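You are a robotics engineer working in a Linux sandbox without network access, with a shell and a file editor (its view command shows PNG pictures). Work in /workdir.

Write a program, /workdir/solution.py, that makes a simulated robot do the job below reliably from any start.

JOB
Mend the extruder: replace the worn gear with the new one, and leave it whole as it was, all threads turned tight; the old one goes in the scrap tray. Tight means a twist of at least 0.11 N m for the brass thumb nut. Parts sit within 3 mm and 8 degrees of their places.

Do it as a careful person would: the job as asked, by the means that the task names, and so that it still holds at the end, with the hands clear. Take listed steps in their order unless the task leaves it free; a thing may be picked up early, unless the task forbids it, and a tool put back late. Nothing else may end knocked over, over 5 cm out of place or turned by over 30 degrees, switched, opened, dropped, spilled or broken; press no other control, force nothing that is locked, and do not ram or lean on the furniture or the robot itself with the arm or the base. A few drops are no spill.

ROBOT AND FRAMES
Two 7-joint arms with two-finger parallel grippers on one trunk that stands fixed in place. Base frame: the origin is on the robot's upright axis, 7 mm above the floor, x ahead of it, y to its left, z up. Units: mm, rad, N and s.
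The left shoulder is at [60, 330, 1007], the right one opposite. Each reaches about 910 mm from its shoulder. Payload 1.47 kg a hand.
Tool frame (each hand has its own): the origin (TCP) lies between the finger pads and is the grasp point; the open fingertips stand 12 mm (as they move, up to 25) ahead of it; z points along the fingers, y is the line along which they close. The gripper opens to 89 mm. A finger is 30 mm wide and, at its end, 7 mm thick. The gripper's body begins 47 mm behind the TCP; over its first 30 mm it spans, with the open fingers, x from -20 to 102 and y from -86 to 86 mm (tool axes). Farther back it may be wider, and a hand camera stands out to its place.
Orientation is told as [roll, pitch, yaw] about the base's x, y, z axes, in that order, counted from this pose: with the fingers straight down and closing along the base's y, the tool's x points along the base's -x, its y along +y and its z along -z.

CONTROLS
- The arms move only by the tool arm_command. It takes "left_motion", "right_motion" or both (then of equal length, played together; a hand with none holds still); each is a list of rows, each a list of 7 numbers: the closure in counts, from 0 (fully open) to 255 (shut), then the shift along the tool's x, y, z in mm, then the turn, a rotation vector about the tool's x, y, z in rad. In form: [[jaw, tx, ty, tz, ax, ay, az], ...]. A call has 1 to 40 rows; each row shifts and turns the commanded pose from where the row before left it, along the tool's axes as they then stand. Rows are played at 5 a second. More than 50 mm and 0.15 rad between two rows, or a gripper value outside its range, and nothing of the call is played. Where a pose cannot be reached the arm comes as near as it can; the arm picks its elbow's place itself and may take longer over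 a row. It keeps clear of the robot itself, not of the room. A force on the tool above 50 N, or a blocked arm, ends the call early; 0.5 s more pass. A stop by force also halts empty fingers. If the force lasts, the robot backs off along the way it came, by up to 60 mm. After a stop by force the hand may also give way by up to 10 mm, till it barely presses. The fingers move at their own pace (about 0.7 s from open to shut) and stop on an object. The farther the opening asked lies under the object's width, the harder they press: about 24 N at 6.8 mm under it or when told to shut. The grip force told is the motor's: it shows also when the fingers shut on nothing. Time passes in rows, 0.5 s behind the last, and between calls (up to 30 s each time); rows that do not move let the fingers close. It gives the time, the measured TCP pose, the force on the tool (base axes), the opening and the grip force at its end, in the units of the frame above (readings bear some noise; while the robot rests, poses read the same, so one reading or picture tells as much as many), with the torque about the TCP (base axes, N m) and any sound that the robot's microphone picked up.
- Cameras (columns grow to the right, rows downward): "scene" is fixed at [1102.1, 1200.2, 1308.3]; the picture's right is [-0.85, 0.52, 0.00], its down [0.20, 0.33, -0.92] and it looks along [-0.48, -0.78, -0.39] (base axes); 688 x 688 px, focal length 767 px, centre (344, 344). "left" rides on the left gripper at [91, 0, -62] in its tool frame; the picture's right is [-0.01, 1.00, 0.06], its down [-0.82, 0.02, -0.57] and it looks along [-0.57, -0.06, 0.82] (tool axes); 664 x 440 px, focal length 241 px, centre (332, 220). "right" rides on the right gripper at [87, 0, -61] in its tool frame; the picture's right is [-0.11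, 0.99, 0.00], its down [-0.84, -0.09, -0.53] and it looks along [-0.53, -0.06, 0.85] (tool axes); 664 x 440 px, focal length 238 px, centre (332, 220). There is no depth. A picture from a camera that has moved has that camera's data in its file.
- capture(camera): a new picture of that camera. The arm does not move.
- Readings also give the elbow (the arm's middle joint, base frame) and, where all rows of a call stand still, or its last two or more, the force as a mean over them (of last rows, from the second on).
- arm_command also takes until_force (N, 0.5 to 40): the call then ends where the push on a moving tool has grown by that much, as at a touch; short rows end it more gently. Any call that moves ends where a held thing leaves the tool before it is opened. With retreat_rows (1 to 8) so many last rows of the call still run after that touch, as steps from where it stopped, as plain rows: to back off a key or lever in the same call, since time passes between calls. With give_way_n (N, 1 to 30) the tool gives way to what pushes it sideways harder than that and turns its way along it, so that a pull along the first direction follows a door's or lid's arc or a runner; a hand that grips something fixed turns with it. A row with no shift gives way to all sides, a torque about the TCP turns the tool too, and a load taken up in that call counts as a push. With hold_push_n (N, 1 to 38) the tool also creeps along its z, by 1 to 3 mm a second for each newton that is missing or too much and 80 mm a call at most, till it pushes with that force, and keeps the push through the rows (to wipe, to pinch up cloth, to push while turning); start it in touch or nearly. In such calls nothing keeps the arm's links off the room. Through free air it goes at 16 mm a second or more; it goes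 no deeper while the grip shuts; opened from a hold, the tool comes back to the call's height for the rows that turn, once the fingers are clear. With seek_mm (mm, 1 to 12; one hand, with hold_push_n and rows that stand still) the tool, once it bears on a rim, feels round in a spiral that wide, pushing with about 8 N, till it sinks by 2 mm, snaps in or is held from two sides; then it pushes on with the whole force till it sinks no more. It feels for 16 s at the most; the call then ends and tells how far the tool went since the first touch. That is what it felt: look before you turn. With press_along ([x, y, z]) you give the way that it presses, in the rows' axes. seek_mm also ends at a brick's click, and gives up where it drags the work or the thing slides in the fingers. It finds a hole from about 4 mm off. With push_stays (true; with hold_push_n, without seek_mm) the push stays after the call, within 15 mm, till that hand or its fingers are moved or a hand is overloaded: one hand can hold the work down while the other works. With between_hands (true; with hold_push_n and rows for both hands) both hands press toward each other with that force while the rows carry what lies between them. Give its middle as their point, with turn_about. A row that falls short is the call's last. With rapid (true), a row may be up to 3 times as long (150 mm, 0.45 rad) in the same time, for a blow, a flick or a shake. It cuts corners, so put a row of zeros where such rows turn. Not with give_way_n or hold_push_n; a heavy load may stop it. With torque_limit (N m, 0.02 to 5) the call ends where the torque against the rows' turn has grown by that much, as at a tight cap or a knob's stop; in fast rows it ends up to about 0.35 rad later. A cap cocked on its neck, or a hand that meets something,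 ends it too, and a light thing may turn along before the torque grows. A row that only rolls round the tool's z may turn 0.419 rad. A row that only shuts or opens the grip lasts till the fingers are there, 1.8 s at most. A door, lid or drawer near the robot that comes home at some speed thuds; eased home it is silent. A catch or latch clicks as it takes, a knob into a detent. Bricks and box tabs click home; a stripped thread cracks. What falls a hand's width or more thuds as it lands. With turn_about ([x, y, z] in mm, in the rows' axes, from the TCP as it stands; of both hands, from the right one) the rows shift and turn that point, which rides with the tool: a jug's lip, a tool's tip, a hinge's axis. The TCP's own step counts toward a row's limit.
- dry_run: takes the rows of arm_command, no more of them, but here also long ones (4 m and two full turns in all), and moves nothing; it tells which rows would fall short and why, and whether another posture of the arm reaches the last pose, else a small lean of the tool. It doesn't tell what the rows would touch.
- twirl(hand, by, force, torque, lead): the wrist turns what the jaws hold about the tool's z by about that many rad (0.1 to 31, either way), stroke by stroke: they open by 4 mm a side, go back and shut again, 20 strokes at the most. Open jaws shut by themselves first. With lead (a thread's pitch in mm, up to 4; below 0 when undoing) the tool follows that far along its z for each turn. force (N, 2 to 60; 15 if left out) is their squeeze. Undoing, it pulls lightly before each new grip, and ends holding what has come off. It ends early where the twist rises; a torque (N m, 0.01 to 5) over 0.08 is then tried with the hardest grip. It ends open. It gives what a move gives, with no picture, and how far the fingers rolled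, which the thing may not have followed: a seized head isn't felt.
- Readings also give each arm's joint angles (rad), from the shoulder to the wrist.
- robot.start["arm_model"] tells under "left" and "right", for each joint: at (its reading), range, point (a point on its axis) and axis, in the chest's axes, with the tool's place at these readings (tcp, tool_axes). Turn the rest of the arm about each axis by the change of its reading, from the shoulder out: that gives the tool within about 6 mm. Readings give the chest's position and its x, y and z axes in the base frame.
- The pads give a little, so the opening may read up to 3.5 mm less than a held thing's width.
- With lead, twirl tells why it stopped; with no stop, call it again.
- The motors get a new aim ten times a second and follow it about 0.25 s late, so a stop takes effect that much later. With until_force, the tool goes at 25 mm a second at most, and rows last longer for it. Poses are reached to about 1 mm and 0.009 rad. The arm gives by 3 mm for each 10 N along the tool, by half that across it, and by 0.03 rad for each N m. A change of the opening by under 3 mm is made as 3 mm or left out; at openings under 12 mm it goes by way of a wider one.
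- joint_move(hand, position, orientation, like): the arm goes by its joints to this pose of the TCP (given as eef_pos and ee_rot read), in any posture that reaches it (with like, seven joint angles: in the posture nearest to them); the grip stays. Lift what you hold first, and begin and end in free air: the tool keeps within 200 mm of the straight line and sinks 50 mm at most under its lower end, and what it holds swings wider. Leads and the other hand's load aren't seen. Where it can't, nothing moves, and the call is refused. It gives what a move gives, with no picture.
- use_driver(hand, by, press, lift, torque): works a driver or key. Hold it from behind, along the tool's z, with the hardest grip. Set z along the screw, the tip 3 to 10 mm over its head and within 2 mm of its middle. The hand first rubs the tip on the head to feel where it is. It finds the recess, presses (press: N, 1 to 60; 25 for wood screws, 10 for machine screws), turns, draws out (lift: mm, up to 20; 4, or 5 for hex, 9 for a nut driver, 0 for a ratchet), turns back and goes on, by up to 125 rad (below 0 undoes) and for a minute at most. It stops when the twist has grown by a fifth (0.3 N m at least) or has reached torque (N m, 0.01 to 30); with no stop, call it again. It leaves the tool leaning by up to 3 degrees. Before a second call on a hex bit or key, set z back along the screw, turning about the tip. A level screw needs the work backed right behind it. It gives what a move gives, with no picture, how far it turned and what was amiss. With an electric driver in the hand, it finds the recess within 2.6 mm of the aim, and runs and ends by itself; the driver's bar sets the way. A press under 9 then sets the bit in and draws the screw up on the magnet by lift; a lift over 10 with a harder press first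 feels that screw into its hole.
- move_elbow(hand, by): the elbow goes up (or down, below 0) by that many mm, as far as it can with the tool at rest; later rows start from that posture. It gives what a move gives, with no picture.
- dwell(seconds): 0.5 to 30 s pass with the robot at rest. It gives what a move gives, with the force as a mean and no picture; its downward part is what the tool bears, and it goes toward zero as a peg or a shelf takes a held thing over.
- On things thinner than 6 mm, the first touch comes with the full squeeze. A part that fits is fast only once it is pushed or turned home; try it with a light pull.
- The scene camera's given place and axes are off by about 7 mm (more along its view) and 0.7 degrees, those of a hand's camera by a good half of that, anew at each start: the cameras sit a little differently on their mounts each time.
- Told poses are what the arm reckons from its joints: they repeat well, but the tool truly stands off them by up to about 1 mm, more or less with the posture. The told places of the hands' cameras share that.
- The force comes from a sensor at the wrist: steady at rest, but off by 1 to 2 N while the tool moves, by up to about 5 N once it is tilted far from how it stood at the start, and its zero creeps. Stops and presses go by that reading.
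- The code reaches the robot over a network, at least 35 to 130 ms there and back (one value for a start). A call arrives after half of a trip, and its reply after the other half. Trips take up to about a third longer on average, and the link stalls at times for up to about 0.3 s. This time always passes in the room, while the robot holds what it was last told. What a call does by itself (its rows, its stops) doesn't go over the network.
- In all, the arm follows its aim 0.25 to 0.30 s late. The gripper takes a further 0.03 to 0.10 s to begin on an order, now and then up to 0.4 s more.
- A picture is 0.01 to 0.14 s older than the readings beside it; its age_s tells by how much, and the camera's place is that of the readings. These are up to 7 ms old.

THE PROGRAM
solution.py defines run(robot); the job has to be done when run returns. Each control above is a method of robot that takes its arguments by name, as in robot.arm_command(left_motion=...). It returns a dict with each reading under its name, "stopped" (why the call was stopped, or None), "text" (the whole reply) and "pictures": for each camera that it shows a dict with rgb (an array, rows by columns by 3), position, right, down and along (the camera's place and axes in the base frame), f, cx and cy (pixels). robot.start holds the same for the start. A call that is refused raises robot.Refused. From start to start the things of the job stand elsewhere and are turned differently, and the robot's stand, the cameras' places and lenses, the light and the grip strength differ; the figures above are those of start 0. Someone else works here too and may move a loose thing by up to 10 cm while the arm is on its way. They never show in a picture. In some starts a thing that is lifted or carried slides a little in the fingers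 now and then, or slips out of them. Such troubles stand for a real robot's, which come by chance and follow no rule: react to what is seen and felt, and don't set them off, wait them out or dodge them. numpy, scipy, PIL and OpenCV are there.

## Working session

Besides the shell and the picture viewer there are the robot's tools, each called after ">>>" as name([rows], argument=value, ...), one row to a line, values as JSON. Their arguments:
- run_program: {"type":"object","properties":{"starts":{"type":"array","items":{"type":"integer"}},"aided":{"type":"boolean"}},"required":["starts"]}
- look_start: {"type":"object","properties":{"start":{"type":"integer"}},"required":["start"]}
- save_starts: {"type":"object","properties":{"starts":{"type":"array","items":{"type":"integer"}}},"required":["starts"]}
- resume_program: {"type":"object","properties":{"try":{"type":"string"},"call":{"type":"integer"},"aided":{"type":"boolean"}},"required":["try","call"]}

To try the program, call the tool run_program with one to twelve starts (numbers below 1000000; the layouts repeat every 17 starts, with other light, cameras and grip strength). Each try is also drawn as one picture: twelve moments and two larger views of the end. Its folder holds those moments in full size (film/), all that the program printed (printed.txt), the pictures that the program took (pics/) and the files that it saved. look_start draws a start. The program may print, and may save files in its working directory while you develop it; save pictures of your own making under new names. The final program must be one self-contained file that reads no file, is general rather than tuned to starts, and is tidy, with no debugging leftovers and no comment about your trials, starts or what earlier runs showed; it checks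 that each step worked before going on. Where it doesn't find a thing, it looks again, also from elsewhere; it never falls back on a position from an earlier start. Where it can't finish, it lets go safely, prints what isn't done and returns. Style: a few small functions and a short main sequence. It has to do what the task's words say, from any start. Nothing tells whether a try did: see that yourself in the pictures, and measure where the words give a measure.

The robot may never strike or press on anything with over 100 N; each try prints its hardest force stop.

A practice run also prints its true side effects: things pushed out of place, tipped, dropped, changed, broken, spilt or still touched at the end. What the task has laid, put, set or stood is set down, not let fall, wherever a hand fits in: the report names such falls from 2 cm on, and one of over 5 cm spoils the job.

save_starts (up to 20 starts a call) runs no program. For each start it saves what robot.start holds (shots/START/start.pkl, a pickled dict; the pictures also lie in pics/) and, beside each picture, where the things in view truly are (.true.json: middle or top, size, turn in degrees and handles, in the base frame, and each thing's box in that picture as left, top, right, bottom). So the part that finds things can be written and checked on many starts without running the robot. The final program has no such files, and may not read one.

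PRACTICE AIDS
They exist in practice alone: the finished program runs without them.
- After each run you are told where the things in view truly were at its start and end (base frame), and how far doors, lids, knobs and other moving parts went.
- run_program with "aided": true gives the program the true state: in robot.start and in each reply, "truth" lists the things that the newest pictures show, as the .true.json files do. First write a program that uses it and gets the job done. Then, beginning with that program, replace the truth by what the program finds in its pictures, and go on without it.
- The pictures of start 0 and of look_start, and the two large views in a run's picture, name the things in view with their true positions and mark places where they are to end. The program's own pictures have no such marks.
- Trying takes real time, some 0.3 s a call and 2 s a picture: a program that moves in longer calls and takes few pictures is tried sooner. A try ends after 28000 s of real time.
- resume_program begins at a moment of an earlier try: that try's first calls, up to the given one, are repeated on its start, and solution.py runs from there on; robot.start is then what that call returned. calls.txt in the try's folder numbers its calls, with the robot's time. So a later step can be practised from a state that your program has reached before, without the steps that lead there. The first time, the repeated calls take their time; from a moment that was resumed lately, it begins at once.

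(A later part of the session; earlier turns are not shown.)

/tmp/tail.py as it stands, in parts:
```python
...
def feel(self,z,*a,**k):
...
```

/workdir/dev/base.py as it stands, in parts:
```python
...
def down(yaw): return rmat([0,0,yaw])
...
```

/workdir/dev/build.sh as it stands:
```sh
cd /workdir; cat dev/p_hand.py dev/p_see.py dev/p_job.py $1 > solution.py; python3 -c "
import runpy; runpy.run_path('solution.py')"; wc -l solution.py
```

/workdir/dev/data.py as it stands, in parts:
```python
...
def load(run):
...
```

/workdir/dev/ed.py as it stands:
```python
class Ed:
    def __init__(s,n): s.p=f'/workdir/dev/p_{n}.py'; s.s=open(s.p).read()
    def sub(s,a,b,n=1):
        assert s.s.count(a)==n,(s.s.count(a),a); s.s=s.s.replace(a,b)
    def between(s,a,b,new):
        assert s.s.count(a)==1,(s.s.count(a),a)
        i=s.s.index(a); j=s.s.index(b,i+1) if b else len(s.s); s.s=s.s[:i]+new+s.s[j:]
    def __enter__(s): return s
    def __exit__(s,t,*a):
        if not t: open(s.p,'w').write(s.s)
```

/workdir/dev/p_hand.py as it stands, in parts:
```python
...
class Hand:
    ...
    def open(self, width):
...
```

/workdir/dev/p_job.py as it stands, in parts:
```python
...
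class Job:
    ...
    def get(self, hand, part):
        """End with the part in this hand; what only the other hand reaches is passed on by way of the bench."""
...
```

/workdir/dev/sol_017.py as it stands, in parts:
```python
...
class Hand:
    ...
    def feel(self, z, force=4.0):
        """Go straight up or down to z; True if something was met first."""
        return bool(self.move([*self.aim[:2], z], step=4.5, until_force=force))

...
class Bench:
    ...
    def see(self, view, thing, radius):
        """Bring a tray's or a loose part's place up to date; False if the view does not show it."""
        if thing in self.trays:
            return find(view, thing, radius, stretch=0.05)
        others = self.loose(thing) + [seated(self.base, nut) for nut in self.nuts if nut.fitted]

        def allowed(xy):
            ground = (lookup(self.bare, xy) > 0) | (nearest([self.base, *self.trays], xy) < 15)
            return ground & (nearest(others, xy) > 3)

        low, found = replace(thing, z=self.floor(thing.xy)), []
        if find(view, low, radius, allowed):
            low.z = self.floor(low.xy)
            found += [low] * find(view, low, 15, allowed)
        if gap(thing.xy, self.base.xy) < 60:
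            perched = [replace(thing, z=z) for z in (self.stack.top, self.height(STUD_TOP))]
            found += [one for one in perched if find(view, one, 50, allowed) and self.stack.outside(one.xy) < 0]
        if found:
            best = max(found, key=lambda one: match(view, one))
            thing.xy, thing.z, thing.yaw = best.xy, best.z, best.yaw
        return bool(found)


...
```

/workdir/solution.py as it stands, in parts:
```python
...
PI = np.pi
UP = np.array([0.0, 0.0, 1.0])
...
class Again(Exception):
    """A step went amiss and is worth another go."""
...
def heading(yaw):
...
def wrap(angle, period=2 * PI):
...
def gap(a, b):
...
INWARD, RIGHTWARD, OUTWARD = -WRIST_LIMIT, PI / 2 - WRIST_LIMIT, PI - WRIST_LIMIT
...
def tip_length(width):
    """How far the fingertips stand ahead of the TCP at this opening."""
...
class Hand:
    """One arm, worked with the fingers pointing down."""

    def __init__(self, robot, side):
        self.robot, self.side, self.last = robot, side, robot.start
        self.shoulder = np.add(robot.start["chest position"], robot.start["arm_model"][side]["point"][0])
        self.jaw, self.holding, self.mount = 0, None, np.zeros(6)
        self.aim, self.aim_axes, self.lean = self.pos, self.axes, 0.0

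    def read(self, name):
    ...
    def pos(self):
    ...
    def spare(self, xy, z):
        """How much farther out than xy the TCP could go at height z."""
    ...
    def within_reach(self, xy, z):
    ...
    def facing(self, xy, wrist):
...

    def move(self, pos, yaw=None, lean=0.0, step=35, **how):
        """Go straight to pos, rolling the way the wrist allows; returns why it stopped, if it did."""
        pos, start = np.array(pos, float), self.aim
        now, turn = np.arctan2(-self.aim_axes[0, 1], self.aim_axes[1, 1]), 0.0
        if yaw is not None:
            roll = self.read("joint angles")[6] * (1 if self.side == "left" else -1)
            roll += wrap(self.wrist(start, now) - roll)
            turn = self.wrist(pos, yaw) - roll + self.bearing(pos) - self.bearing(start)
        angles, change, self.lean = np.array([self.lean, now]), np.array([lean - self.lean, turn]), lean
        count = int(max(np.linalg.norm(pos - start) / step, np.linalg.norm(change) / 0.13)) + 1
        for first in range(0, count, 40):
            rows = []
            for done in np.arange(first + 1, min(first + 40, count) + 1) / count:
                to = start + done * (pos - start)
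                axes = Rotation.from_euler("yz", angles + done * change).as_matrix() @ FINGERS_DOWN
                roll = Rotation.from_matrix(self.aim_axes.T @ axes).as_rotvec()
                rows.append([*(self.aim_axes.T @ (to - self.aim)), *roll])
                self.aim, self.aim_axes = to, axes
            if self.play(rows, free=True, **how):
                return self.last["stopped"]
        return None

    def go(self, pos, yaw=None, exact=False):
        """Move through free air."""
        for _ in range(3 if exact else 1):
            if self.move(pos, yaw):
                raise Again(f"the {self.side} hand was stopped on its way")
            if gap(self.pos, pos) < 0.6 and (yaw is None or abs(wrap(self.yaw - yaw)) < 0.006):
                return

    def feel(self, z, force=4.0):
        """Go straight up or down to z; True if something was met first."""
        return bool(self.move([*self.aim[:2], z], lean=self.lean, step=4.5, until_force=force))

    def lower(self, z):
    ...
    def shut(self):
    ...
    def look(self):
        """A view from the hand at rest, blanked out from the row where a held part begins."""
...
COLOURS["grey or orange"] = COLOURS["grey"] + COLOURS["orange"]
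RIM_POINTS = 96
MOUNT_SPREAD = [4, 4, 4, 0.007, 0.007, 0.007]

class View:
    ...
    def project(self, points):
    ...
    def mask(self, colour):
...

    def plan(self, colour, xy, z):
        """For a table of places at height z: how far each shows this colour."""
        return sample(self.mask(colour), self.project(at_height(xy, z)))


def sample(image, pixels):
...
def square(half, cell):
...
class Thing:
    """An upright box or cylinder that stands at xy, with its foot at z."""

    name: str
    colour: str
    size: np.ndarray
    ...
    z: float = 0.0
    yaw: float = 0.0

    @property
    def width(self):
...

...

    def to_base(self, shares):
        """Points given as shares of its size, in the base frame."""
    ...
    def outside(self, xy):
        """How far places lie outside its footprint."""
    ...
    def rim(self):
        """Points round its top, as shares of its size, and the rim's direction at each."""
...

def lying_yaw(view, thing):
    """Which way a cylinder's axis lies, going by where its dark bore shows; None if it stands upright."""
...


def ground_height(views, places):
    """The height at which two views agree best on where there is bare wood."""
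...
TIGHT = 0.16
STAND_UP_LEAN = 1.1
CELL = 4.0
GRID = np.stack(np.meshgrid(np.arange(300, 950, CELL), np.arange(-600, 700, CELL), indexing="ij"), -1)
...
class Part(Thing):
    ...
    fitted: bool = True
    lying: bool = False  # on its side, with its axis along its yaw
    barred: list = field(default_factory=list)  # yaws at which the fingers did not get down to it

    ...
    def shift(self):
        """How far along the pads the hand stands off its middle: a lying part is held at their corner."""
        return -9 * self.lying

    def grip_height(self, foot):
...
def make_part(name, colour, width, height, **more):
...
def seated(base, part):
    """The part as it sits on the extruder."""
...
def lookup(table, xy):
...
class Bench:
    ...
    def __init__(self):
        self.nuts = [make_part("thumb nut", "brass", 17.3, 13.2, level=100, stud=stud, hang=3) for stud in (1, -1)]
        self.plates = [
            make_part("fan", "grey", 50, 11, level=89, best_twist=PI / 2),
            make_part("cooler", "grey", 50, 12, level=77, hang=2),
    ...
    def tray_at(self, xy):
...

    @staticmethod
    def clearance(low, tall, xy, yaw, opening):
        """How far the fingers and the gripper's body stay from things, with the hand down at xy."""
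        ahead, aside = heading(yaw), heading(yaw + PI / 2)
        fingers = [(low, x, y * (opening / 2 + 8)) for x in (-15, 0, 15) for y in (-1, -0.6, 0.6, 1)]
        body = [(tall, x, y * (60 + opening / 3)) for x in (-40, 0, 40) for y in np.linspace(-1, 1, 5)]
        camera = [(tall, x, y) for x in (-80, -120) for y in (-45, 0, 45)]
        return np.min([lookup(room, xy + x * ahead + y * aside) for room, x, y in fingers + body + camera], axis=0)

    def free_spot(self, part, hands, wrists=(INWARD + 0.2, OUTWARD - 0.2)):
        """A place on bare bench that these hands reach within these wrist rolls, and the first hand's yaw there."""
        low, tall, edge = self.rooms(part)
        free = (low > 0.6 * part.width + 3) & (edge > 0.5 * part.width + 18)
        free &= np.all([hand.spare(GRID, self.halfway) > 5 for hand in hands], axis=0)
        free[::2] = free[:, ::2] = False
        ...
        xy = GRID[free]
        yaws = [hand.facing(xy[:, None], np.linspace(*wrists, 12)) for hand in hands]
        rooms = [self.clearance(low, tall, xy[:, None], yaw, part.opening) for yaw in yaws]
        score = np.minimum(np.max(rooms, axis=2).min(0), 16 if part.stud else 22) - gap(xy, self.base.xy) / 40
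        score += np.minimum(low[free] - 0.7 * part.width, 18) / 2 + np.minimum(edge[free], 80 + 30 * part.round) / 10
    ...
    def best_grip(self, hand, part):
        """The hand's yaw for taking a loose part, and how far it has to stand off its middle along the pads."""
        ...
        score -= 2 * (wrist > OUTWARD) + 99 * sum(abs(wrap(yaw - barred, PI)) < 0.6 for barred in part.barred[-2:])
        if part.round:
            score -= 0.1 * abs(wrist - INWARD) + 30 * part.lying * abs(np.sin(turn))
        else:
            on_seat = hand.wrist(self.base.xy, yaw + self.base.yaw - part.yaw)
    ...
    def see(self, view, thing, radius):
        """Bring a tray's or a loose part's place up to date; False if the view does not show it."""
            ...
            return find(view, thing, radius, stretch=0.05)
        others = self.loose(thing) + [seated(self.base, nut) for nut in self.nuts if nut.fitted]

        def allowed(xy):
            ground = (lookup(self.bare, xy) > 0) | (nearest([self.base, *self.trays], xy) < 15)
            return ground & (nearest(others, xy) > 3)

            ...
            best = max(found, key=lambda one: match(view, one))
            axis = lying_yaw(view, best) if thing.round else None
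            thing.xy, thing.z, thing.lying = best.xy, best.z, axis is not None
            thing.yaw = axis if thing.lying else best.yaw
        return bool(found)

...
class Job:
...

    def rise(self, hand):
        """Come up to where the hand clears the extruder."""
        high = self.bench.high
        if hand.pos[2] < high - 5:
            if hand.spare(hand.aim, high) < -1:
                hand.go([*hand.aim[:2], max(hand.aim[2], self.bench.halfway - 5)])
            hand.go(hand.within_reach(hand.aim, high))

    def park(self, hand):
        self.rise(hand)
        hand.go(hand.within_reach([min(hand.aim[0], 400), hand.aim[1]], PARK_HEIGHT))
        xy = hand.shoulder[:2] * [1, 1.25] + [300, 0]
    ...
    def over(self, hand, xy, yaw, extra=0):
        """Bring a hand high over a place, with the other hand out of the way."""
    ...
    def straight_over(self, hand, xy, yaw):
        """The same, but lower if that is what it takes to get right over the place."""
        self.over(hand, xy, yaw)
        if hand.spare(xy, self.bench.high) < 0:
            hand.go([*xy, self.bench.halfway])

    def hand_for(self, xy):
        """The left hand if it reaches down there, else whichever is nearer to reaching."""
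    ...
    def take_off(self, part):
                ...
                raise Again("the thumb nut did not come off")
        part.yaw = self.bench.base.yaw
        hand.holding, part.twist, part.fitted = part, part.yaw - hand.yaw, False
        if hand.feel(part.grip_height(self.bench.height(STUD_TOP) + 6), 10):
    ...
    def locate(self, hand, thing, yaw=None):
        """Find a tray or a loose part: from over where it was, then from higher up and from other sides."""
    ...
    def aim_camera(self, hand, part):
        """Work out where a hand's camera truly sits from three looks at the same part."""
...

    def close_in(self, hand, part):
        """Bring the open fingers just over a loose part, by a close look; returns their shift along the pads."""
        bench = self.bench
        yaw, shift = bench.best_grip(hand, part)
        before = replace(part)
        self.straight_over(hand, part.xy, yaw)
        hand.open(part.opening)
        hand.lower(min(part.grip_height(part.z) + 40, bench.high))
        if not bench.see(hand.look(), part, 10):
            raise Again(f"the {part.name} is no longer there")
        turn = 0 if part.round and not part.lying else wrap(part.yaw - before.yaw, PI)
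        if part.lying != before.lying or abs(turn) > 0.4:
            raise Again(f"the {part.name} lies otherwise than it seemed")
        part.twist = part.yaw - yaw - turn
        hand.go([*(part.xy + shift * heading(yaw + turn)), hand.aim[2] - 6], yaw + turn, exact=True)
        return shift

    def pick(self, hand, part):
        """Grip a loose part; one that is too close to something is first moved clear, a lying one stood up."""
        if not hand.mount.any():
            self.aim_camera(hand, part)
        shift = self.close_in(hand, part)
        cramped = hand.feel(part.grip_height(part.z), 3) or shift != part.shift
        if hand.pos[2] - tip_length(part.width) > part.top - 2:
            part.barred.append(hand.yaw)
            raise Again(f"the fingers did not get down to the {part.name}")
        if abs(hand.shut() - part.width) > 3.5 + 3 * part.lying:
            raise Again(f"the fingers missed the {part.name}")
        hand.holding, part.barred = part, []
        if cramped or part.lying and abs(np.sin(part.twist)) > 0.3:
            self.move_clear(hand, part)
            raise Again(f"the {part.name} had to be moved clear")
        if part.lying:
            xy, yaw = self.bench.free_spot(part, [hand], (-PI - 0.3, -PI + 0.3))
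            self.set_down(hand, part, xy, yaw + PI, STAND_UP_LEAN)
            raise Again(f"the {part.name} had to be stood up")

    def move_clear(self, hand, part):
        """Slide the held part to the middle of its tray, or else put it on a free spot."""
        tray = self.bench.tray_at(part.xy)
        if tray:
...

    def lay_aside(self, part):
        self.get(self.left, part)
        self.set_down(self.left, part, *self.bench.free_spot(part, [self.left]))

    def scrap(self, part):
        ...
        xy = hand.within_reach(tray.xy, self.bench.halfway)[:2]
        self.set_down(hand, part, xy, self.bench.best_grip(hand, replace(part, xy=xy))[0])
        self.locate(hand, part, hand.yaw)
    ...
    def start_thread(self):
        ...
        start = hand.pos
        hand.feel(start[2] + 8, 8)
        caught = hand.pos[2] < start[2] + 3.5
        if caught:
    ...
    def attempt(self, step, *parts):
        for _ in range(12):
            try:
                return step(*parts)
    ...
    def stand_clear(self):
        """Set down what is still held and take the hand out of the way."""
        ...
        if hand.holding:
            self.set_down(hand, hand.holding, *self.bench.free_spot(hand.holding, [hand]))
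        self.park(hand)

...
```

```bash
cd /workdir; python3 - <<'E'
import pickle,glob,numpy as np
for d in sorted(glob.glob('runs/01[67]_*'))+['runs/022_start100']:
    L=[x for x in pickle.load(open(d+'/log.pkl','rb')) if x[0] not in('print','start')]
    o=[]
    for i,(n,k,r) in enumerate(L):
        if k.get('hold_push_n')==4:
            r2=L[i+1][2]; o.append((round(r2['left_eef_pos'][2]-r['left_eef_pos'][2],1),r['left_ft_force'],r2['left_ft_force'][2],L[i-1][2].get('the left tool went since the first touch')))
    print(d[5:],o)
E
```

```text
016_start0 [(0.0, [-2.0, 0.1, 4.2], -2.0, None), (0.0, [-1.2, -0.9, 3.7], -0.2, None)]
016_start12 [(0.0, [-1.0, -0.8, 2.6], -4.0, None), (0.2, [-6.2, 2.9, 4.2], -3.6, None)]
016_start14 [(-0.1, [0.9, -1.5, 4.8], -1.0, None), (-0.2, [4.4, -1.2, 2.8], -2.2, None)]
016_start15 [(1.1, [5.9, -1.9, 3.9], -4.0, [1.7, 0.8, -4.8]), (-0.1, [7.5, 0.5, 3.4], -1.6, [-4.8, -0.3, -5.7])]
016_start16 [(0.1, [-0.4, -0.5, 5.2], -7.1, None), (0.0, [1.9, -1.8, 3.0], -1.2, None)]
016_start18 [(-0.1, [0.1, 0.5, 4.5], -1.1, None), (1.4, [4.2, -0.7, 3.0], -5.1, None)]
016_start2 [(0.0, [0.9, -0.9, 3.0], -4.8, None), (0.2, [-1.5, 1.7, 3.8], -6.1, [4.6, -2.7, -5.1])]
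016_start20 [(-0.1, [0.9, -2.7, 3.6], -6.4, [-5.6, 3.1, -1.2]), (-0.1, [-2.3, -0.3, 3.4], -2.4, None)]
016_start23 [(0.0, [-3.0, 1.4, 4.1], -2.1, None), (0.0, [-4.0, -0.1, 4.5], -2.8, None)]
016_start4 [(0.0, [-5.5, 2.9, 3.0], -1.8, [-0.5, 1.0, -4.4]), (0.0, [0.7, 1.4, 3.4], -1.5, None)]
016_start8 [(0.1, [-2.9, 1.3, 4.3], -1.4, None), (0.1, [-0.1, 0.4, 4.7], -1.5, None)]
016_start9 [(-0.2, [-0.8, 0.7, 3.8], -1.5, None), (0.0, [-2.6, 0.1, 3.9], -2.9, None)]
017_start100 []
017_start101 [(0.1, [-4.0, 0.1, 4.2], -2.4, None), (0.1, [-1.7, -0.9, 2.7], -2.2, None)]
017_start102 []
017_start103 [(0.0, [2.0, 0.7, 3.8], -1.4, None), (0.9, [1.5, 0.8, 6.2], -4.9, None)]
017_start104 [(-0.2, [1.2, -0.9, 2.7], -6.2, None), (0.0, [-0.6, -1.1, 3.3], -2.3, [2.3, -0.4, -4.1])]
017_start105 [(0.1, [1.3, 1.0, 3.9], -6.5, None), (-0.1, [0.5, 6.8, 3.9], -6.4, [4.3, -0.8, -4.0])]
017_start106 [(0.3, [-1.0, 0.4, 4.3], -1.8, None), (0.0, [-2.8, 1.2, 3.3], -1.2, None)]
017_start107 [(1.2, [1.7, 0.2, 4.1], -7.1, None), (3.3, [6.5, 1.2, 4.9], 0.9, [0.2, 17.1, -10.2])]
017_start108 [(0.1, [-3.8, 0.1, 4.5], -2.0, None), (-0.2, [-0.1, -0.4, 4.2], -1.7, None)]
017_start109 [(0.0, [-2.2, -0.6, 3.5], -2.8, None), (0.0, [-2.8, 0.0, 3.8], -1.5, None)]
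017_start110 [(-0.1, [-2.0, -0.9, 4.4], -1.3, None), (-0.2, [1.3, -0.9, 3.7], -2.0, None)]
017_start111 [(0.3, [3.0, 2.1, 3.8], -5.5, None), (0.1, [-5.9, -2.1, 4.5], 0.5, [-0.7, -1.2, -4.1])]
022_start100 [(3.2, [5.4, 3.1, 4.4], -0.2, [-5.0, -0.5, -5.5])]
```

```bash
cd /workdir; python3 - <<'E'
import sys; sys.path.insert(0,'dev')
from ed import Ed
with Ed('hand') as e:
    e.sub("def move(self, pos, yaw=None, lean=0.0, step=35, **how):","def move(self, pos, yaw=None, lean=None, step=35, **how):")
    e.sub("        pos, start = np.array(pos, float), self.aim\n","        pos, start, lean = np.array(pos, float), self.aim, self.lean if lean is None else lean\n")
    e.sub("[*self.aim[:2], z], lean=self.lean, step=4.5,","[*self.aim[:2], z], step=4.5,")
    e.sub("def go(self, pos, yaw=None, exact=False):","def go(self, pos, yaw=None, lean=None, exact=False):")
    e.sub("if self.move(pos, yaw):","if self.move(pos, yaw, lean):")
    e.sub('''"""One arm, worked with the fingers pointing down."""''','''"""One arm, worked with the fingers down; lean tilts them toward the side of the hand's camera."""''')
with Ed('see') as e:
    e.sub('''    def plan(self, colour, xy, z):''','''    def ignore(self, thing):
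        """Wipe a thing off the mask of its colour, so that nothing else is taken for it."""
        top = thing.rim()[0] * [1.2, 1.2, 1]
        outline = self.project(thing.to_base(np.vstack([top, top - UP]))).clip(-9999, 9999)
        cv2.fillConvexPoly(self.mask(thing.colour), cv2.convexHull(outline.round().astype(np.int32)), 0)

    def plan(self, colour, xy, z):''')
    e.between("def lying_yaw(","def ground_height(",'''def posture(view, thing):
    """How a cylinder rests and the yaw of its axis if it lies, going by where its dark bore shows."""
    middle = thing.to_base(UP / 2)
    toward = np.arctan2(*(view.place - middle)[1::-1])
    radius = thing.width / 2 * view.f / np.linalg.norm(view.place - middle)
    size, light = round(0.56 * radius), np.log(view.rgb[..., 0] + 15)
    ring = cv2.circle(np.zeros((2 * size + 1,) * 2, np.uint8), (size, size), size, 1)
    pixels = view.project(middle) + square(radius, 0.5)
    dark = sample(cv2.erode(light, ring) - light, pixels)
    if dark.max() < 0.15:
        return LYING, toward + PI / 2
    bores = {(UPRIGHT, thing.yaw): [*thing.xy, thing.top]}
    if thing.collar:
        bores[INVERTED, thing.yaw] = [*thing.xy, thing.top + thing.collar]
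    for yaw in toward + np.linspace(-PI / 2, PI / 2, 37):
        bores[LYING, yaw] = [*thing.xy + thing.size[2] / 2 * heading(yaw), thing.z + thing.width / 2]
    return min(bores, key=lambda key: gap(view.project(np.array(bores[key])), pixels.reshape(-1, 2)[dark.argmax()]))


''')
    e.sub("RIM_POINTS = 96\n",'UPRIGHT, LYING, INVERTED = "upright", "on its side", "on its head"\nRIM_POINTS = 96\n')
    e.sub("    yaw: float = 0.0\n","    yaw: float = 0.0\n    collar: float = 0.0  # the height of a narrower piece at its foot\n")
with Ed('job') as e:
    e.sub("STAND_UP_LEAN = 1.1\n","REACHING_LEAN, TIPPING_LEAN = 0.5, 1.15\n")
    e.sub("    lying: bool = False  # on its side, with its axis along its yaw\n","    posture: str = UPRIGHT\n")
    e.sub("a lying part is held at their corner.\"\"\"\n        return -9 * self.lying","a part to be tipped is held at their corner.\"\"\"\n        return 0 if self.posture == UPRIGHT else -9")
    e.sub('''        self.nuts = [make_part("thumb nut", "brass", 17.3, 13.2, level=100, stud=stud, hang=3) for stud in (1, -1)]''',
'''        self.nuts = [
            make_part("thumb nut", "brass", 17.3, 13.2, level=100, stud=stud, hang=3, collar=4) for stud in (1, -1)
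        ]''')
    e.between("    @staticmethod\n    def clearance","        low, tall, edge = self.rooms(part)",'''    @staticmethod
    def clearance(low, tall, xy, yaw, opening, leaning=False):
        """How far the fingers and the gripper's body stay from things, with the hand down at xy."""
        ahead, aside = heading(yaw), heading(yaw + PI / 2)
        fingers = [(low, x, y * (opening / 2 + 8)) for x in (-15, 0, 15) for y in (-1, -0.6, 0.6, 1)]
        body = [(tall, x, y * (60 + opening / 3)) for x in (-40, 0, 40) for y in np.linspace(-1, 1, 5)]
        camera = [(tall, x, y) for x in (-80, -120) for y in (-45, 0, 45)]
        back = [(low, x, y) for x in (45, 80, 120) for y in (-30, 0, 30) if leaning]
        points = fingers + body + camera + back
        return np.min([lookup(room, xy + x * ahead + y * aside) for room, x, y in points], axis=0)

    def free_spot(self, part, hands, leaning=False):
        """A place on bare bench that these hands reach, and the first hand's yaw there."""
''')
    e.between("        yaws = [hand.facing(xy[:, None]","        score = np.minimum(np.max(rooms",'''        wrists = np.linspace(-0.3, 0.3, 4) if leaning else np.linspace(INWARD + 0.2, OUTWARD - 0.2, 12)
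        yaws = [hand.facing(xy[:, None], wrists) for hand in hands]
        rooms = [self.clearance(low, tall, xy[:, None], yaw, part.opening, leaning) for yaw in yaws]
''')
    e.sub("""        if part.round:
            score -= 0.1 * abs(wrist - INWARD) + 30 * part.lying * abs(np.sin(turn))
""","""        if hand.spare(part.xy, self.halfway) < -1:
            score -= 30 * abs(wrist)
        elif part.posture != UPRIGHT:
            score -= 2 * abs(wrist) + 60 * (part.posture == LYING) * abs(np.sin(turn))
        elif part.round:
            score -= 0.1 * abs(wrist - INWARD)
""")
    e.sub("""            axis = lying_yaw(view, best) if thing.round else None
            thing.xy, thing.z, thing.lying = best.xy, best.z, axis is not None
            thing.yaw = axis if thing.lying else best.yaw
""","""            thing.xy, thing.z, thing.yaw = best.xy, best.z, best.yaw
""")
    e.sub("""for nut in self.nuts if nut.fitted]

""","""for nut in self.nuts if nut.fitted]
        for other in others:
            view.ignore(other)

""")
    e.between("    def rise(self, hand):","    def park(",'''    def rise(self, hand):
        """Come up to where the hand clears the extruder."""
        high = self.bench.high
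        if hand.pos[2] < high - 5:
            if hand.spare(hand.aim, high) < -1:
                hand.go([*hand.aim[:2], max(hand.aim[2], self.bench.halfway - 5)])
            hand.go(hand.within_reach(hand.aim, high))
        if hand.lean and not hand.holding:
            hand.go(hand.aim, lean=0)

''')
    e.sub('''"""The same, but lower if that is what it takes to get right over the place."""''','''"""The same, but lower or leaning if that is what it takes to get right over the place."""''')
    e.sub("""            hand.go([*xy, self.bench.halfway])
""","""            hand.go([*xy, self.bench.halfway], lean=REACHING_LEAN if hand.spare(xy, self.bench.halfway) < -1 else None)
""")
    e.between("    def close_in(self, hand, part):","    def lay_aside(",'''    def close_in(self, hand, part):
        """Bring the open fingers just over a loose part, by a close look; returns their shift along the pads."""
        bench, before = self.bench, replace(part)
        yaw, shift = bench.best_grip(hand, part)
        self.straight_over(hand, part.xy, yaw)
        hand.open(part.opening)
        hand.lower(min(part.grip_height(part.z) + 40, bench.high))
        view = hand.look()
        if not bench.see(view, part, 10):
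            raise Again(f"the {part.name} is no longer there")
        if part.round and not hand.lean:
            part.posture, part.yaw = posture(view, part)
        turn = wrap(part.yaw - before.yaw, PI)
        if part.posture != before.posture or abs(turn) > 0.4:
            raise Again(f"the {part.name} rests {part.posture} and needs another grip")
        part.twist = part.yaw - yaw - turn
        hand.go([*(part.xy + shift * heading(yaw + turn)), hand.aim[2] - 6], yaw + turn, exact=True)
        return shift

    def pick(self, hand, part):
        """Grip a loose part; one that is too close to something is first moved clear."""
        if not hand.mount.any():
            self.aim_camera(hand, part)
        shift = self.close_in(hand, part)
        cramped = hand.feel(part.grip_height(part.z) + 8 * hand.lean, 3) or shift != part.shift
        if hand.pos[2] - tip_length(part.width) > part.top - 2:
            part.barred.append(hand.yaw)
            raise Again(f"the fingers did not get down to the {part.name}")
        if abs(hand.shut() - part.width) > (5.5 if part.round else 3.5):
            raise Again(f"the fingers missed the {part.name}")
        hand.holding, part.barred = part, []
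        if cramped or part.posture == LYING and abs(np.sin(part.twist)) > 0.3:
            self.move_clear(hand, part)
            raise Again(f"the {part.name} had to be moved clear")

    def move_clear(self, hand, part):
        """Slide the held part to the middle of its tray, or else put it on a free spot."""
        tray = self.bench.tray_at(part.xy)
        if tray:
            hand.go(hand.aim + 3 * UP)
            hand.move([*tray.xy, hand.aim[2]], step=4, until_force=4)
            hand.feel(part.grip_height(part.z), 3)
            hand.open(part.opening)
        else:
            self.set_aside(hand)

    def set_down(self, hand, xy, yaw, lean=None):
        part, floor = hand.holding, self.bench.floor(xy)
        self.straight_over(hand, xy, yaw)
        if lean:
            hand.go(hand.aim, lean=lean)
        hand.feel(part.grip_height(floor) - 9, 3)
        if hand.pos[2] > part.grip_height(floor) + 12:
            self.bench.bare[gap(GRID, xy) < 25] = 0
            raise Again(f"the place for the {part.name} is not free")
        part.z = floor
        hand.open(part.opening)
        self.rise(hand)

    def set_aside(self, *hands, lean=None):
        """Put what the first hand holds on a free spot that all these hands reach."""
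        hand = hands[0]
        self.set_down(hand, *self.bench.free_spot(hand.holding, hands, lean or hand.lean), lean)

    def get(self, hand, part):
        """End with the part upright in this hand; what only the other hand reaches goes by way of the bench."""
        bench = self.bench
        if not part.fitted and not self.working.holding:
            taker = hand if hand.spare(part.xy, bench.halfway) > 0 else self.hand_for(part.xy)
            taker = self.left if bench.base.outside(part.xy) < 0 else taker
            self.rise(taker)
            taker.open(70)
            self.locate(taker, part, bench.best_grip(taker, part)[0])
            seat = seated(bench.base, part)
            part.fitted = gap(part.xy, seat.xy) < 7 and abs(part.z - seat.z) < 10
            if taker.spare(part.xy, bench.halfway) < (-110 if taker is self.hand_for(part.xy) else 0):
                raise Again(f"the {part.name} is out of the {taker.side} hand's reach")
            if not part.fitted:
                self.pick(taker, part)
        if part.fitted:
            self.take_off(part)
        if self.working.lean or part.posture != UPRIGHT:
            self.set_aside(self.working, lean=self.working.lean or TIPPING_LEAN)
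            raise Again(f"the {part.name} had to be fetched nearer or tipped over")
        if self.working is not hand:
            self.set_aside(self.working, hand)
            self.get(hand, part)

''')
    e.sub("""        self.set_down(self.left, part, *self.bench.free_spot(part, [self.left]))
""","""        self.set_aside(self.left)
""")
    e.sub("self.set_down(hand, part, xy, self.bench.best_grip","self.set_down(hand, xy, self.bench.best_grip")
    e.sub("""            self.set_down(hand, hand.holding, *self.bench.free_spot(hand.holding, [hand]))
""","""            self.set_aside(hand)
""")
    e.sub("""        hand.feel(start[2] + 8, 8)
        caught = hand.pos[2] < start[2] + 3.5""","""        hand.feel(start[2] + 8, 9)
        caught = hand.pos[2] < start[2] + 2.5""")
    e.sub("""        part.yaw = self.bench.base.yaw
        hand.holding""","""        part.yaw, part.posture = self.bench.base.yaw, UPRIGHT
        hand.holding""")
    e.sub("range(12):\n            try","range(16):\n            try")
E
cat > dev/p_exp1.py <<'E'


def run(robot):
    job = Job(robot); bench = job.bench; hand = job.left
    for s in (job.find_extruder, job.measure_extruder, job.feel_height, job.find_trays, job.draw_nearer): job.attempt(s)
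    nut = bench.nuts[0]
    def truth(tag, part):
        job.over(hand, part.xy, None); r = robot.capture(camera='left'); r2 = robot.capture(camera='scene')
        print(tag, [(t['name'], t['centre'], t['yaw'], t['tilt']) for t in r2['truth'] if 'centre' in t and gap(t['centre'], part.xy) < 40])
    def drop(part, lean, height, twist=0):
        job.attempt(job.get, hand, part)
        xy, yaw = bench.free_spot(part, [hand], True)
        job.straight_over(hand, xy, yaw); hand.go(hand.aim, lean=lean); hand.feel(bench.base.z + height, 3); part.z = bench.base.z
        hand.open(part.opening); hand.feel(bench.halfway, 10); job.rise(hand); truth('dropped', part)
    def far(part):
        job.attempt(job.lay_aside, part)
        low, tall, edge = bench.rooms(part)
        sp = np.maximum(hand.spare(GRID, bench.halfway), job.right.spare(GRID, bench.halfway))
        cl = bench.clearance(low, tall, GRID, hand.facing(GRID, 0), part.opening)
        score = np.minimum(np.minimum(low - 0.7 * part.width, cl), 10) - abs(hand.spare(GRID, bench.halfway) + 70) / 10 - 99 * (sp > -10) - 99 * (edge < 50) - 99 * (GRID[..., 1] > 400) - 99 * (hand.spare(GRID, bench.halfway) < -95)
        xy = GRID.reshape(-1, 2)[score.argmax()]; print('far', xy, hand.spare(xy, bench.halfway), score.max())
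        if score.max() < -5: return
        job.locate(hand, part, hand.yaw); y = hand.facing(part.xy, 0)
        if not part.round: y = y + wrap(part.yaw - y, PI / 2)
        job.straight_over(hand, part.xy, y); hand.go(hand.aim, lean=0.5); hand.open(part.opening); hand.feel(part.grip_height(part.z) + 4, 3)
        if hand.shut() < 5: hand.open(30); return
        hand.holding = part; part.twist = part.yaw - hand.yaw
        job.set_down(hand, xy, hand.facing(xy, 0)); truth('far', part)
    job.attempt(far, nut)
    drop(nut, 1.3, 36)
    job.attempt(job.lay_aside, nut); truth('righted', nut)
    drop(nut, 1.3, 36)
    job.attempt(job.lay_aside, bench.nuts[1])
    job.attempt(far, bench.plates[0])
    job.attempt(job.put_on, bench.plates[0])
    job.attempt(job.put_on, nut)
    job.attempt(job.tighten, nut)
    job.stand_clear()
E
cat dev/p_exp1.py dev/p_log.py > /tmp/tail.py; sh dev/build.sh /tmp/tail.py; cp solution.py dev/sol_024.py; python3 -m pyflakes solution.py 2>&1 | head
```

```text
1126 solution.py
python3.13: No module named pyflakes
```

>>> run_program(starts=[110,111,100,211,243,252], aided=true)

```text
start 110: the program ran to its end; ended at 1159 s after 427 calls; force stops 0; side effects: none; picture: runs/024_start110/film.png
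truly, at the start (base frame, mm): extruder middle [612.0, 165.0, 908.0], turned -145.0 degrees; new gear middle [572.0, -13.0, 867.0], turned -118.0 degrees; gear cover middle [612.0, 165.0, 922.0], turned -145.0 degrees; finned cooler middle [612.0, 165.0, 936.0], turned -145.0 degrees; cooling fan middle [612.0, 165.0, 947.0], turned -145.0 degrees; brass thumb nut middle [616.0, 190.0, 959.0], turned 111.0 degrees; brass thumb nut middle [607.0, 139.0, 959.0], turned -145.0 degrees; scrap tray top [557.0, -180.0, 859.0], turned -83.0 degrees; scrap tray middle [557.0, -180.0, 874.0], turned -83.0 degrees; spares tray middle [593.0, 1.0, 870.0], turned -93.0 degrees
truly, at the end (base frame, mm): extruder middle [611.0, 166.0, 908.0], turned -144.0 degrees; new gear middle [572.0, -13.0, 867.0], turned -118.0 degrees; gear cover middle [611.0, 167.0, 922.0], turned -143.0 degrees; finned cooler middle [611.0, 167.0, 936.0], turned -144.0 degrees; cooling fan middle [610.0, 167.0, 947.0], turned -144.0 degrees; brass thumb nut middle [615.0, 192.0, 959.0], turned -65.0 degrees; brass thumb nut middle [672.0, 100.0, 862.0], turned 149.0 degrees; scrap tray top [557.0, -180.0, 859.0], turned -83.0 degrees; scrap tray middle [557.0, -180.0, 874.0], turned -83.0 degrees; extruder leaflet middle [576.0, 726.0, 982.0], turned -88.0 degrees
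truly, parts that move: reflow hot plate start key slides from 0 (shut) to 3 (open) mm: -0 at the start, -0 to -0 on the way, -0 at the end; brass wool slides from 0 (shut) to 10 (open) mm: -0 at the start, -0 to -0 on the way, -0 at the end
[45] far [704. -64.] -69.81 9.98
[79] dropped [('brass thumb nut', [589.0, 284.0, 862.0], 89.0, 180)]
[88] Trying again: the thumb nut rests on its head and needs another grip.
[108] Trying again: the thumb nut had to be fetched nearer or tipped over.
[117] Trying again: the thumb nut rests on its side and needs another grip.
[137] Trying again: the thumb nut had to be fetched nearer or tipped over.
[146] Trying again: the thumb nut rests upright and needs another grip.
[167] righted [('brass thumb nut', [672.0, 99.0, 862.0], 99.0, 0)]
[191] dropped []
[224] far [704. -64.] -69.82 9.98
[243] far []
[276] Trying again: the fan had to be fetched nearer or tipped over.
[327] Trying again: the thumb nut rests on its head and needs another grip.
[347] Trying again: the thumb nut had to be fetched nearer or tipped over.
[356] Trying again: the thumb nut rests on its side and needs another grip.
[376] Trying again: the thumb nut had to be fetched nearer or tipped over.
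[385] Trying again: the thumb nut rests upright and needs another grip.

start 111: the program ran to its end; ended at 1210 s after 450 calls; force stops 0; side effects: none; picture: runs/024_start111/film.png
truly, at the start (base frame, mm): extruder middle [592.0, 210.0, 907.0], turned -159.0 degrees; new gear middle [571.0, 7.0, 865.0], turned -69.0 degrees; gear cover middle [592.0, 210.0, 922.0], turned -159.0 degrees; finned cooler middle [592.0, 210.0, 936.0], turned -159.0 degrees; cooling fan middle [592.0, 210.0, 948.0], turned -159.0 degrees; brass thumb nut middle [603.0, 234.0, 960.0], turned -159.0 degrees; brass thumb nut middle [581.0, 186.0, 960.0], turned -159.0 degrees; scrap tray top [537.0, -213.0, 858.0], turned -140.0 degrees; spares tray middle [576.0, -10.0, 868.0], turned -106.0 degrees; scrap tray middle [537.0, -213.0, 873.0], turned -140.0 degrees
truly, at the end (base frame, mm): extruder middle [593.0, 211.0, 907.0], turned -159.0 degrees; new gear middle [571.0, 7.0, 865.0], turned -69.0 degrees; gear cover middle [592.0, 210.0, 922.0], turned -159.0 degrees; finned cooler middle [592.0, 210.0, 936.0], turned -159.0 degrees; cooling fan middle [592.0, 211.0, 948.0], turned -159.0 degrees; brass thumb nut middle [604.0, 235.0, 960.0], turned -94.0 degrees; brass thumb nut middle [617.0, 126.0, 860.0], turned 99.0 degrees; scrap tray top [537.0, -213.0, 858.0], turned -140.0 degrees; scrap tray middle [537.0, -213.0, 873.0], turned -140.0 degrees; rechargeable battery middle [657.0, -502.0, 878.0], turned -33.0 degrees; extruder leaflet middle [599.0, 694.0, 989.0], turned -94.0 degrees
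truly, parts that move: reflow hot plate start key slides from 0 (shut) to 3 (open) mm: -0 at the start, -0 to -0 on the way, -0 at the end; brass wool slides from 0 (shut) to 10 (open) mm: -0 at the start, -0 to -0 on the way, -0 at the end
[46] far [708. -40.] -61.18 9.12
[80] dropped []
[89] Trying again: the thumb nut rests on its head and needs another grip.
[109] Trying again: the thumb nut had to be fetched nearer or tipped over.
[118] Trying again: the thumb nut rests on its side and needs another grip.
[138] Trying again: the thumb nut had to be fetched nearer or tipped over.
[147] Trying again: the thumb nut rests upright and needs another grip.
[168] righted [('brass thumb nut', [624.0, 125.0, 860.0], -59.0, 0)]
[193] dropped []
[207] Trying again: the thumb nut slipped out of the fingers.
[242] Trying again: the fan slipped out of the fingers.
[261] far [700. -44.] -56.26 8.63
[280] far []
[313] Trying again: the fan had to be fetched nearer or tipped over.
[348] Trying again: the thumb nut rests on its head and needs another grip.
[368] Trying again: the thumb nut had to be fetched nearer or tipped over.
[377] Trying again: the thumb nut rests on its side and needs another grip.
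[397] Trying again: the thumb nut had to be fetched nearer or tipped over.
[406] Trying again: the thumb nut rests upright and needs another grip.

start 100: the program ran to its end; ended at 671 s after 337 calls; force stops 0; side effects: none; picture: runs/024_start100/film.png
truly, at the start (base frame, mm): extruder middle [694.0, 273.0, 912.0], turned -88.0 degrees; new gear middle [640.0, 65.0, 873.0], turned -102.0 degrees; gear cover middle [694.0, 273.0, 926.0], turned -88.0 degrees; finned cooler middle [694.0, 273.0, 940.0], turned -88.0 degrees; cooling fan middle [694.0, 273.0, 951.0], turned -88.0 degrees; brass thumb nut middle [676.0, 290.0, 963.0], turned 26.0 degrees; brass thumb nut middle [713.0, 255.0, 962.0], turned -88.0 degrees; scrap tray top [672.0, -191.0, 866.0], turned -104.0 degrees
truly, at the end (base frame, mm): extruder middle [695.0, 272.0, 912.0], turned -88.0 degrees; new gear middle [640.0, 65.0, 873.0], turned -102.0 degrees; gear cover middle [695.0, 272.0, 926.0], turned -88.0 degrees; finned cooler middle [695.0, 272.0, 940.0], turned -88.0 degrees; cooling fan middle [695.0, 272.0, 951.0], turned -88.0 degrees; brass thumb nut middle [722.0, 386.0, 870.0], turned 73.0 degrees; scrap tray top [672.0, -191.0, 866.0], turned -104.0 degrees; reflow hot plate start key middle [857.0, 299.0, 887.0], slid to -0.0 (shut 0.0, open 3.0); pasted board middle [845.0, 480.0, 864.0], turned -131.0 degrees; reflow hot plate middle [927.0, 332.0, 894.0], turned -94.0 degrees; sprocket middle [958.0, 487.0, 871.0], turned 68.0 degrees; soldering iron middle [907.0, 203.0, 902.0], turned -94.0 degrees; soldering iron rest middle [927.0, 202.0, 887.0], turned -94.0 degrees; plywood corner piece middle [899.0, 585.0, 885.0], turned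 -49.0 degrees; kit board middle [820.0, 80.0, 867.0], turned -111.0 degrees; extruder leaflet middle [721.0, 718.0, 990.0], turned -94.0 degrees
truly, parts that move: reflow hot plate start key slides from 0 (shut) to 3 (open) mm: -0 at the start, -0 to -0 on the way, -0 at the end; brass wool slides from 0 (shut) to 10 (open) mm: -0 at the start, -0 to -0 on the way, -0 at the end; hot air gun trigger slides from 0 (shut) to 9 (open) mm: -0 at the start, -0 to -0 on the way, -0 at the end
[47] far [732. -12.] -70.09 9.99
[66] far [('brass thumb nut', [731.0, -11.0, 868.0], -26.0, 0)]
[99] Trying again: the thumb nut had to be fetched nearer or tipped over.
[143] dropped [('brass thumb nut', [722.0, 386.0, 870.0], 73.0, 90)]
[153] Trying again: the thumb nut rests on its side and needs another grip.
[165] Trying again: the thumb nut rests on its side and needs another grip.
[179] Trying again: the thumb nut rests on its side and needs another grip.
[191] Trying again: the thumb nut rests on its side and needs another grip.
[203] Trying again: the thumb nut rests on its side and needs another grip.
[215] Trying again: the thumb nut rests on its side and needs another grip.
[227] Trying again: the thumb nut rests on its side and needs another grip.
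[239] Trying again: the thumb nut rests on its side and needs another grip.
[251] Trying again: the thumb nut rests on its side and needs another grip.
[263] Trying again: the thumb nut rests on its side and needs another grip.
[275] Trying again: the thumb nut rests on its side and needs another grip.
[287] Trying again: the thumb nut rests on its side and needs another grip.
[299] Trying again: the thumb nut rests on its side and needs another grip.
[310] Trying again: the thumb nut rests on its side and needs another grip.
[322] Trying again: the thumb nut rests on its side and needs another grip.
[337] Trying again: the thumb nut rests on its side and needs another grip.
[337] EXC Failed('it went amiss too often')

start 211: the program ran to its end; ended at 1060 s after 429 calls; force stops 0; side effects: none; picture: runs/024_start211/film.png
truly, at the start (base frame, mm): extruder middle [630.0, 172.0, 915.0], turned -68.0 degrees; new gear middle [577.0, -51.0, 876.0], turned -29.0 degrees; gear cover middle [630.0, 172.0, 929.0], turned -68.0 degrees; finned cooler middle [630.0, 172.0, 943.0], turned -68.0 degrees; cooling fan middle [630.0, 172.0, 953.0], turned -68.0 degrees; brass thumb nut middle [607.0, 182.0, 965.0], turned -68.0 degrees; brass thumb nut middle [654.0, 162.0, 966.0], turned 19.0 degrees; scrap tray top [550.0, -247.0, 868.0], turned -71.0 degrees; spares tray middle [596.0, -67.0, 879.0], turned -118.0 degrees; scrap tray middle [550.0, -247.0, 884.0], turned -71.0 degrees
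truly, at the end (base frame, mm): extruder middle [631.0, 173.0, 915.0], turned -67.0 degrees; new gear middle [577.0, -51.0, 876.0], turned -29.0 degrees; gear cover middle [631.0, 173.0, 929.0], turned -67.0 degrees; finned cooler middle [631.0, 173.0, 943.0], turned -67.0 degrees; cooling fan middle [631.0, 174.0, 953.0], turned -67.0 degrees; brass thumb nut middle [665.0, 85.0, 871.0], turned -143.0 degrees; brass thumb nut middle [654.0, 163.0, 965.0], turned 61.0 degrees; scrap tray top [550.0, -247.0, 868.0], turned -71.0 degrees; scrap tray middle [550.0, -247.0, 884.0], turned -71.0 degrees; extruder leaflet middle [648.0, 640.0, 996.0], turned -93.0 degrees
truly, parts that move: reflow hot plate start key slides from 0 (shut) to 3 (open) mm: -0 at the start, -0 to -0 on the way, -0 at the end; brass wool slides from 0 (shut) to 10 (open) mm: -0 at the start, -0 to -0 on the way, -0 at the end; hot air gun trigger slides from 0 (shut) to 9 (open) mm: -0 at the start, -0 to -0 on the way, -0 at the end
[46] far [752.  32.] -70.11 9.99
[65] far [('brass thumb nut', [754.0, 32.0, 871.0], 125.0, 0)]
[87] Trying again: the thumb nut had to be fetched nearer or tipped over.
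[110] dropped [('brass thumb nut', [619.0, 55.0, 871.0], -126.0, 180)]
[119] Trying again: the thumb nut rests on its head and needs another grip.
[139] Trying again: the thumb nut had to be fetched nearer or tipped over.
[148] Trying again: the thumb nut rests on its side and needs another grip.
[168] Trying again: the thumb nut had to be fetched nearer or tipped over.
[177] Trying again: the thumb nut rests upright and needs another grip.
[198] righted [('brass thumb nut', [665.0, 84.0, 871.0], -30.0, 0)]
[221] dropped []
[251] far [752.  32.] -70.11 9.99
[270] far []
[292] Trying again: the fan had to be fetched nearer or tipped over.
[323] Trying again: the thumb nut rests on its head and needs another grip.
[345] Trying again: the thumb nut had to be fetched nearer or tipped over.
[354] Trying again: the thumb nut rests on its side and needs another grip.
[376] Trying again: the thumb nut had to be fetched nearer or tipped over.
[385] Trying again: the thumb nut rests upright and needs another grip.

start 243: the program ran to its end; ended at 276 s after 100 calls; force stops 0; side effects: none; picture: runs/024_start243/film.png
truly, at the start (base frame, mm): extruder middle [587.0, 164.0, 913.0], turned -91.0 degrees; new gear middle [544.0, -173.0, 874.0], turned -172.0 degrees; gear cover middle [587.0, 164.0, 927.0], turned -91.0 degrees; finned cooler middle [587.0, 164.0, 940.0], turned -91.0 degrees; cooling fan middle [587.0, 164.0, 951.0], turned -91.0 degrees; brass thumb nut middle [569.0, 182.0, 962.0], turned -91.0 degrees; brass thumb nut middle [604.0, 146.0, 962.0], turned 119.0 degrees; scrap tray top [511.0, -7.0, 867.0], turned -84.0 degrees; scrap tray middle [511.0, -7.0, 883.0], turned -84.0 degrees; spares tray middle [555.0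, -143.0, 877.0], turned -36.0 degrees
truly, at the end (base frame, mm): 
truly, parts that move: reflow hot plate start key slides from 0 (shut) to 3 (open) mm: -0 at the start, -0 to -0 on the way, -0 at the end; brass wool slides from 0 (shut) to 10 (open) mm: -0 at the start, -0 to -0 on the way, -0 at the end; hot air gun trigger slides from 0 (shut) to 9 (open) mm: -0 at the start, -0 to -0 on the way, -0 at the end
[46] far [776.  92.] -70.14 9.99
[65] far [('brass thumb nut', [775.0, 92.0, 869.0], -153.0, 0)]
[86] Trying again: the thumb nut had to be fetched nearer or tipped over.
[100] EXC Again('the thumb nut slipped out of the fingers')

start 252: the program ran to its end; ended at 1036 s after 375 calls; force stops 0; side effects: none; picture: runs/024_start252/film.png
truly, at the start (base frame, mm): extruder middle [546.0, 239.0, 911.0], turned -125.0 degrees; new gear middle [572.0, 6.0, 872.0], turned 75.0 degrees; gear cover middle [546.0, 239.0, 925.0], turned -125.0 degrees; finned cooler middle [546.0, 239.0, 939.0], turned -125.0 degrees; cooling fan middle [546.0, 240.0, 950.0], turned -125.0 degrees; brass thumb nut middle [541.0, 265.0, 961.0], turned -125.0 degrees; brass thumb nut middle [550.0, 214.0, 962.0], turned 126.0 degrees; scrap tray top [568.0, -164.0, 864.0], turned -104.0 degrees; spares tray middle [573.0, -15.0, 874.0], turned -103.0 degrees; reflow hot plate start key middle [755.0, 286.0, 885.0], slid to -0.0 (shut 0.0, open 3.0)
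truly, at the end (base frame, mm): extruder middle [542.0, 242.0, 911.0], turned -124.0 degrees; new gear middle [572.0, 6.0, 872.0], turned 75.0 degrees; gear cover middle [541.0, 241.0, 925.0], turned -124.0 degrees; finned cooler middle [542.0, 241.0, 939.0], turned -124.0 degrees; cooling fan middle [541.0, 242.0, 950.0], turned -124.0 degrees; brass thumb nut middle [537.0, 267.0, 961.0], turned 180.0 degrees; brass thumb nut middle [624.0, 196.0, 867.0], turned 77.0 degrees; scrap tray top [568.0, -164.0, 864.0], turned -104.0 degrees; extruder leaflet middle [529.0, 705.0, 991.0], turned -89.0 degrees; scrap tray middle [568.0, -164.0, 880.0], turned -104.0 degrees
truly, parts that move: reflow hot plate start key slides from 0 (shut) to 3 (open) mm: -0 at the start, -0 to -0 on the way, -0 at the end; brass wool slides from 0 (shut) to 10 (open) mm: -0 at the start, -0 to -0 on the way, -0 at the end
[45] far [712. -88.] -89.93 4.27
[79] dropped [('brass thumb nut', [574.0, 360.0, 867.0], 117.0, 180)]
[88] Trying again: the thumb nut rests on its head and needs another grip.
[108] Trying again: the thumb nut had to be fetched nearer or tipped over.
[117] Trying again: the thumb nut rests on its side and needs another grip.
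[135] Trying again: the thumb nut had to be moved clear.
[155] Trying again: the thumb nut had to be fetched nearer or tipped over.
[164] Trying again: the thumb nut rests upright and needs another grip.
[185] righted [('brass thumb nut', [624.0, 195.0, 867.0], 47.0, 0)]
[208] dropped [('brass thumb nut', [575.0, 354.0, 867.0], 130.0, 180)]
[238] far [712. -88.] -89.93 -6.42
[270] Trying again: the thumb nut rests on its head and needs another grip.
[290] Trying again: the thumb nut had to be fetched nearer or tipped over.
[299] Trying again: the thumb nut rests on its side and needs another grip.
[319] Trying again: the thumb nut had to be fetched nearer or tipped over.
[328] Trying again: the thumb nut rests upright and needs another grip.
```

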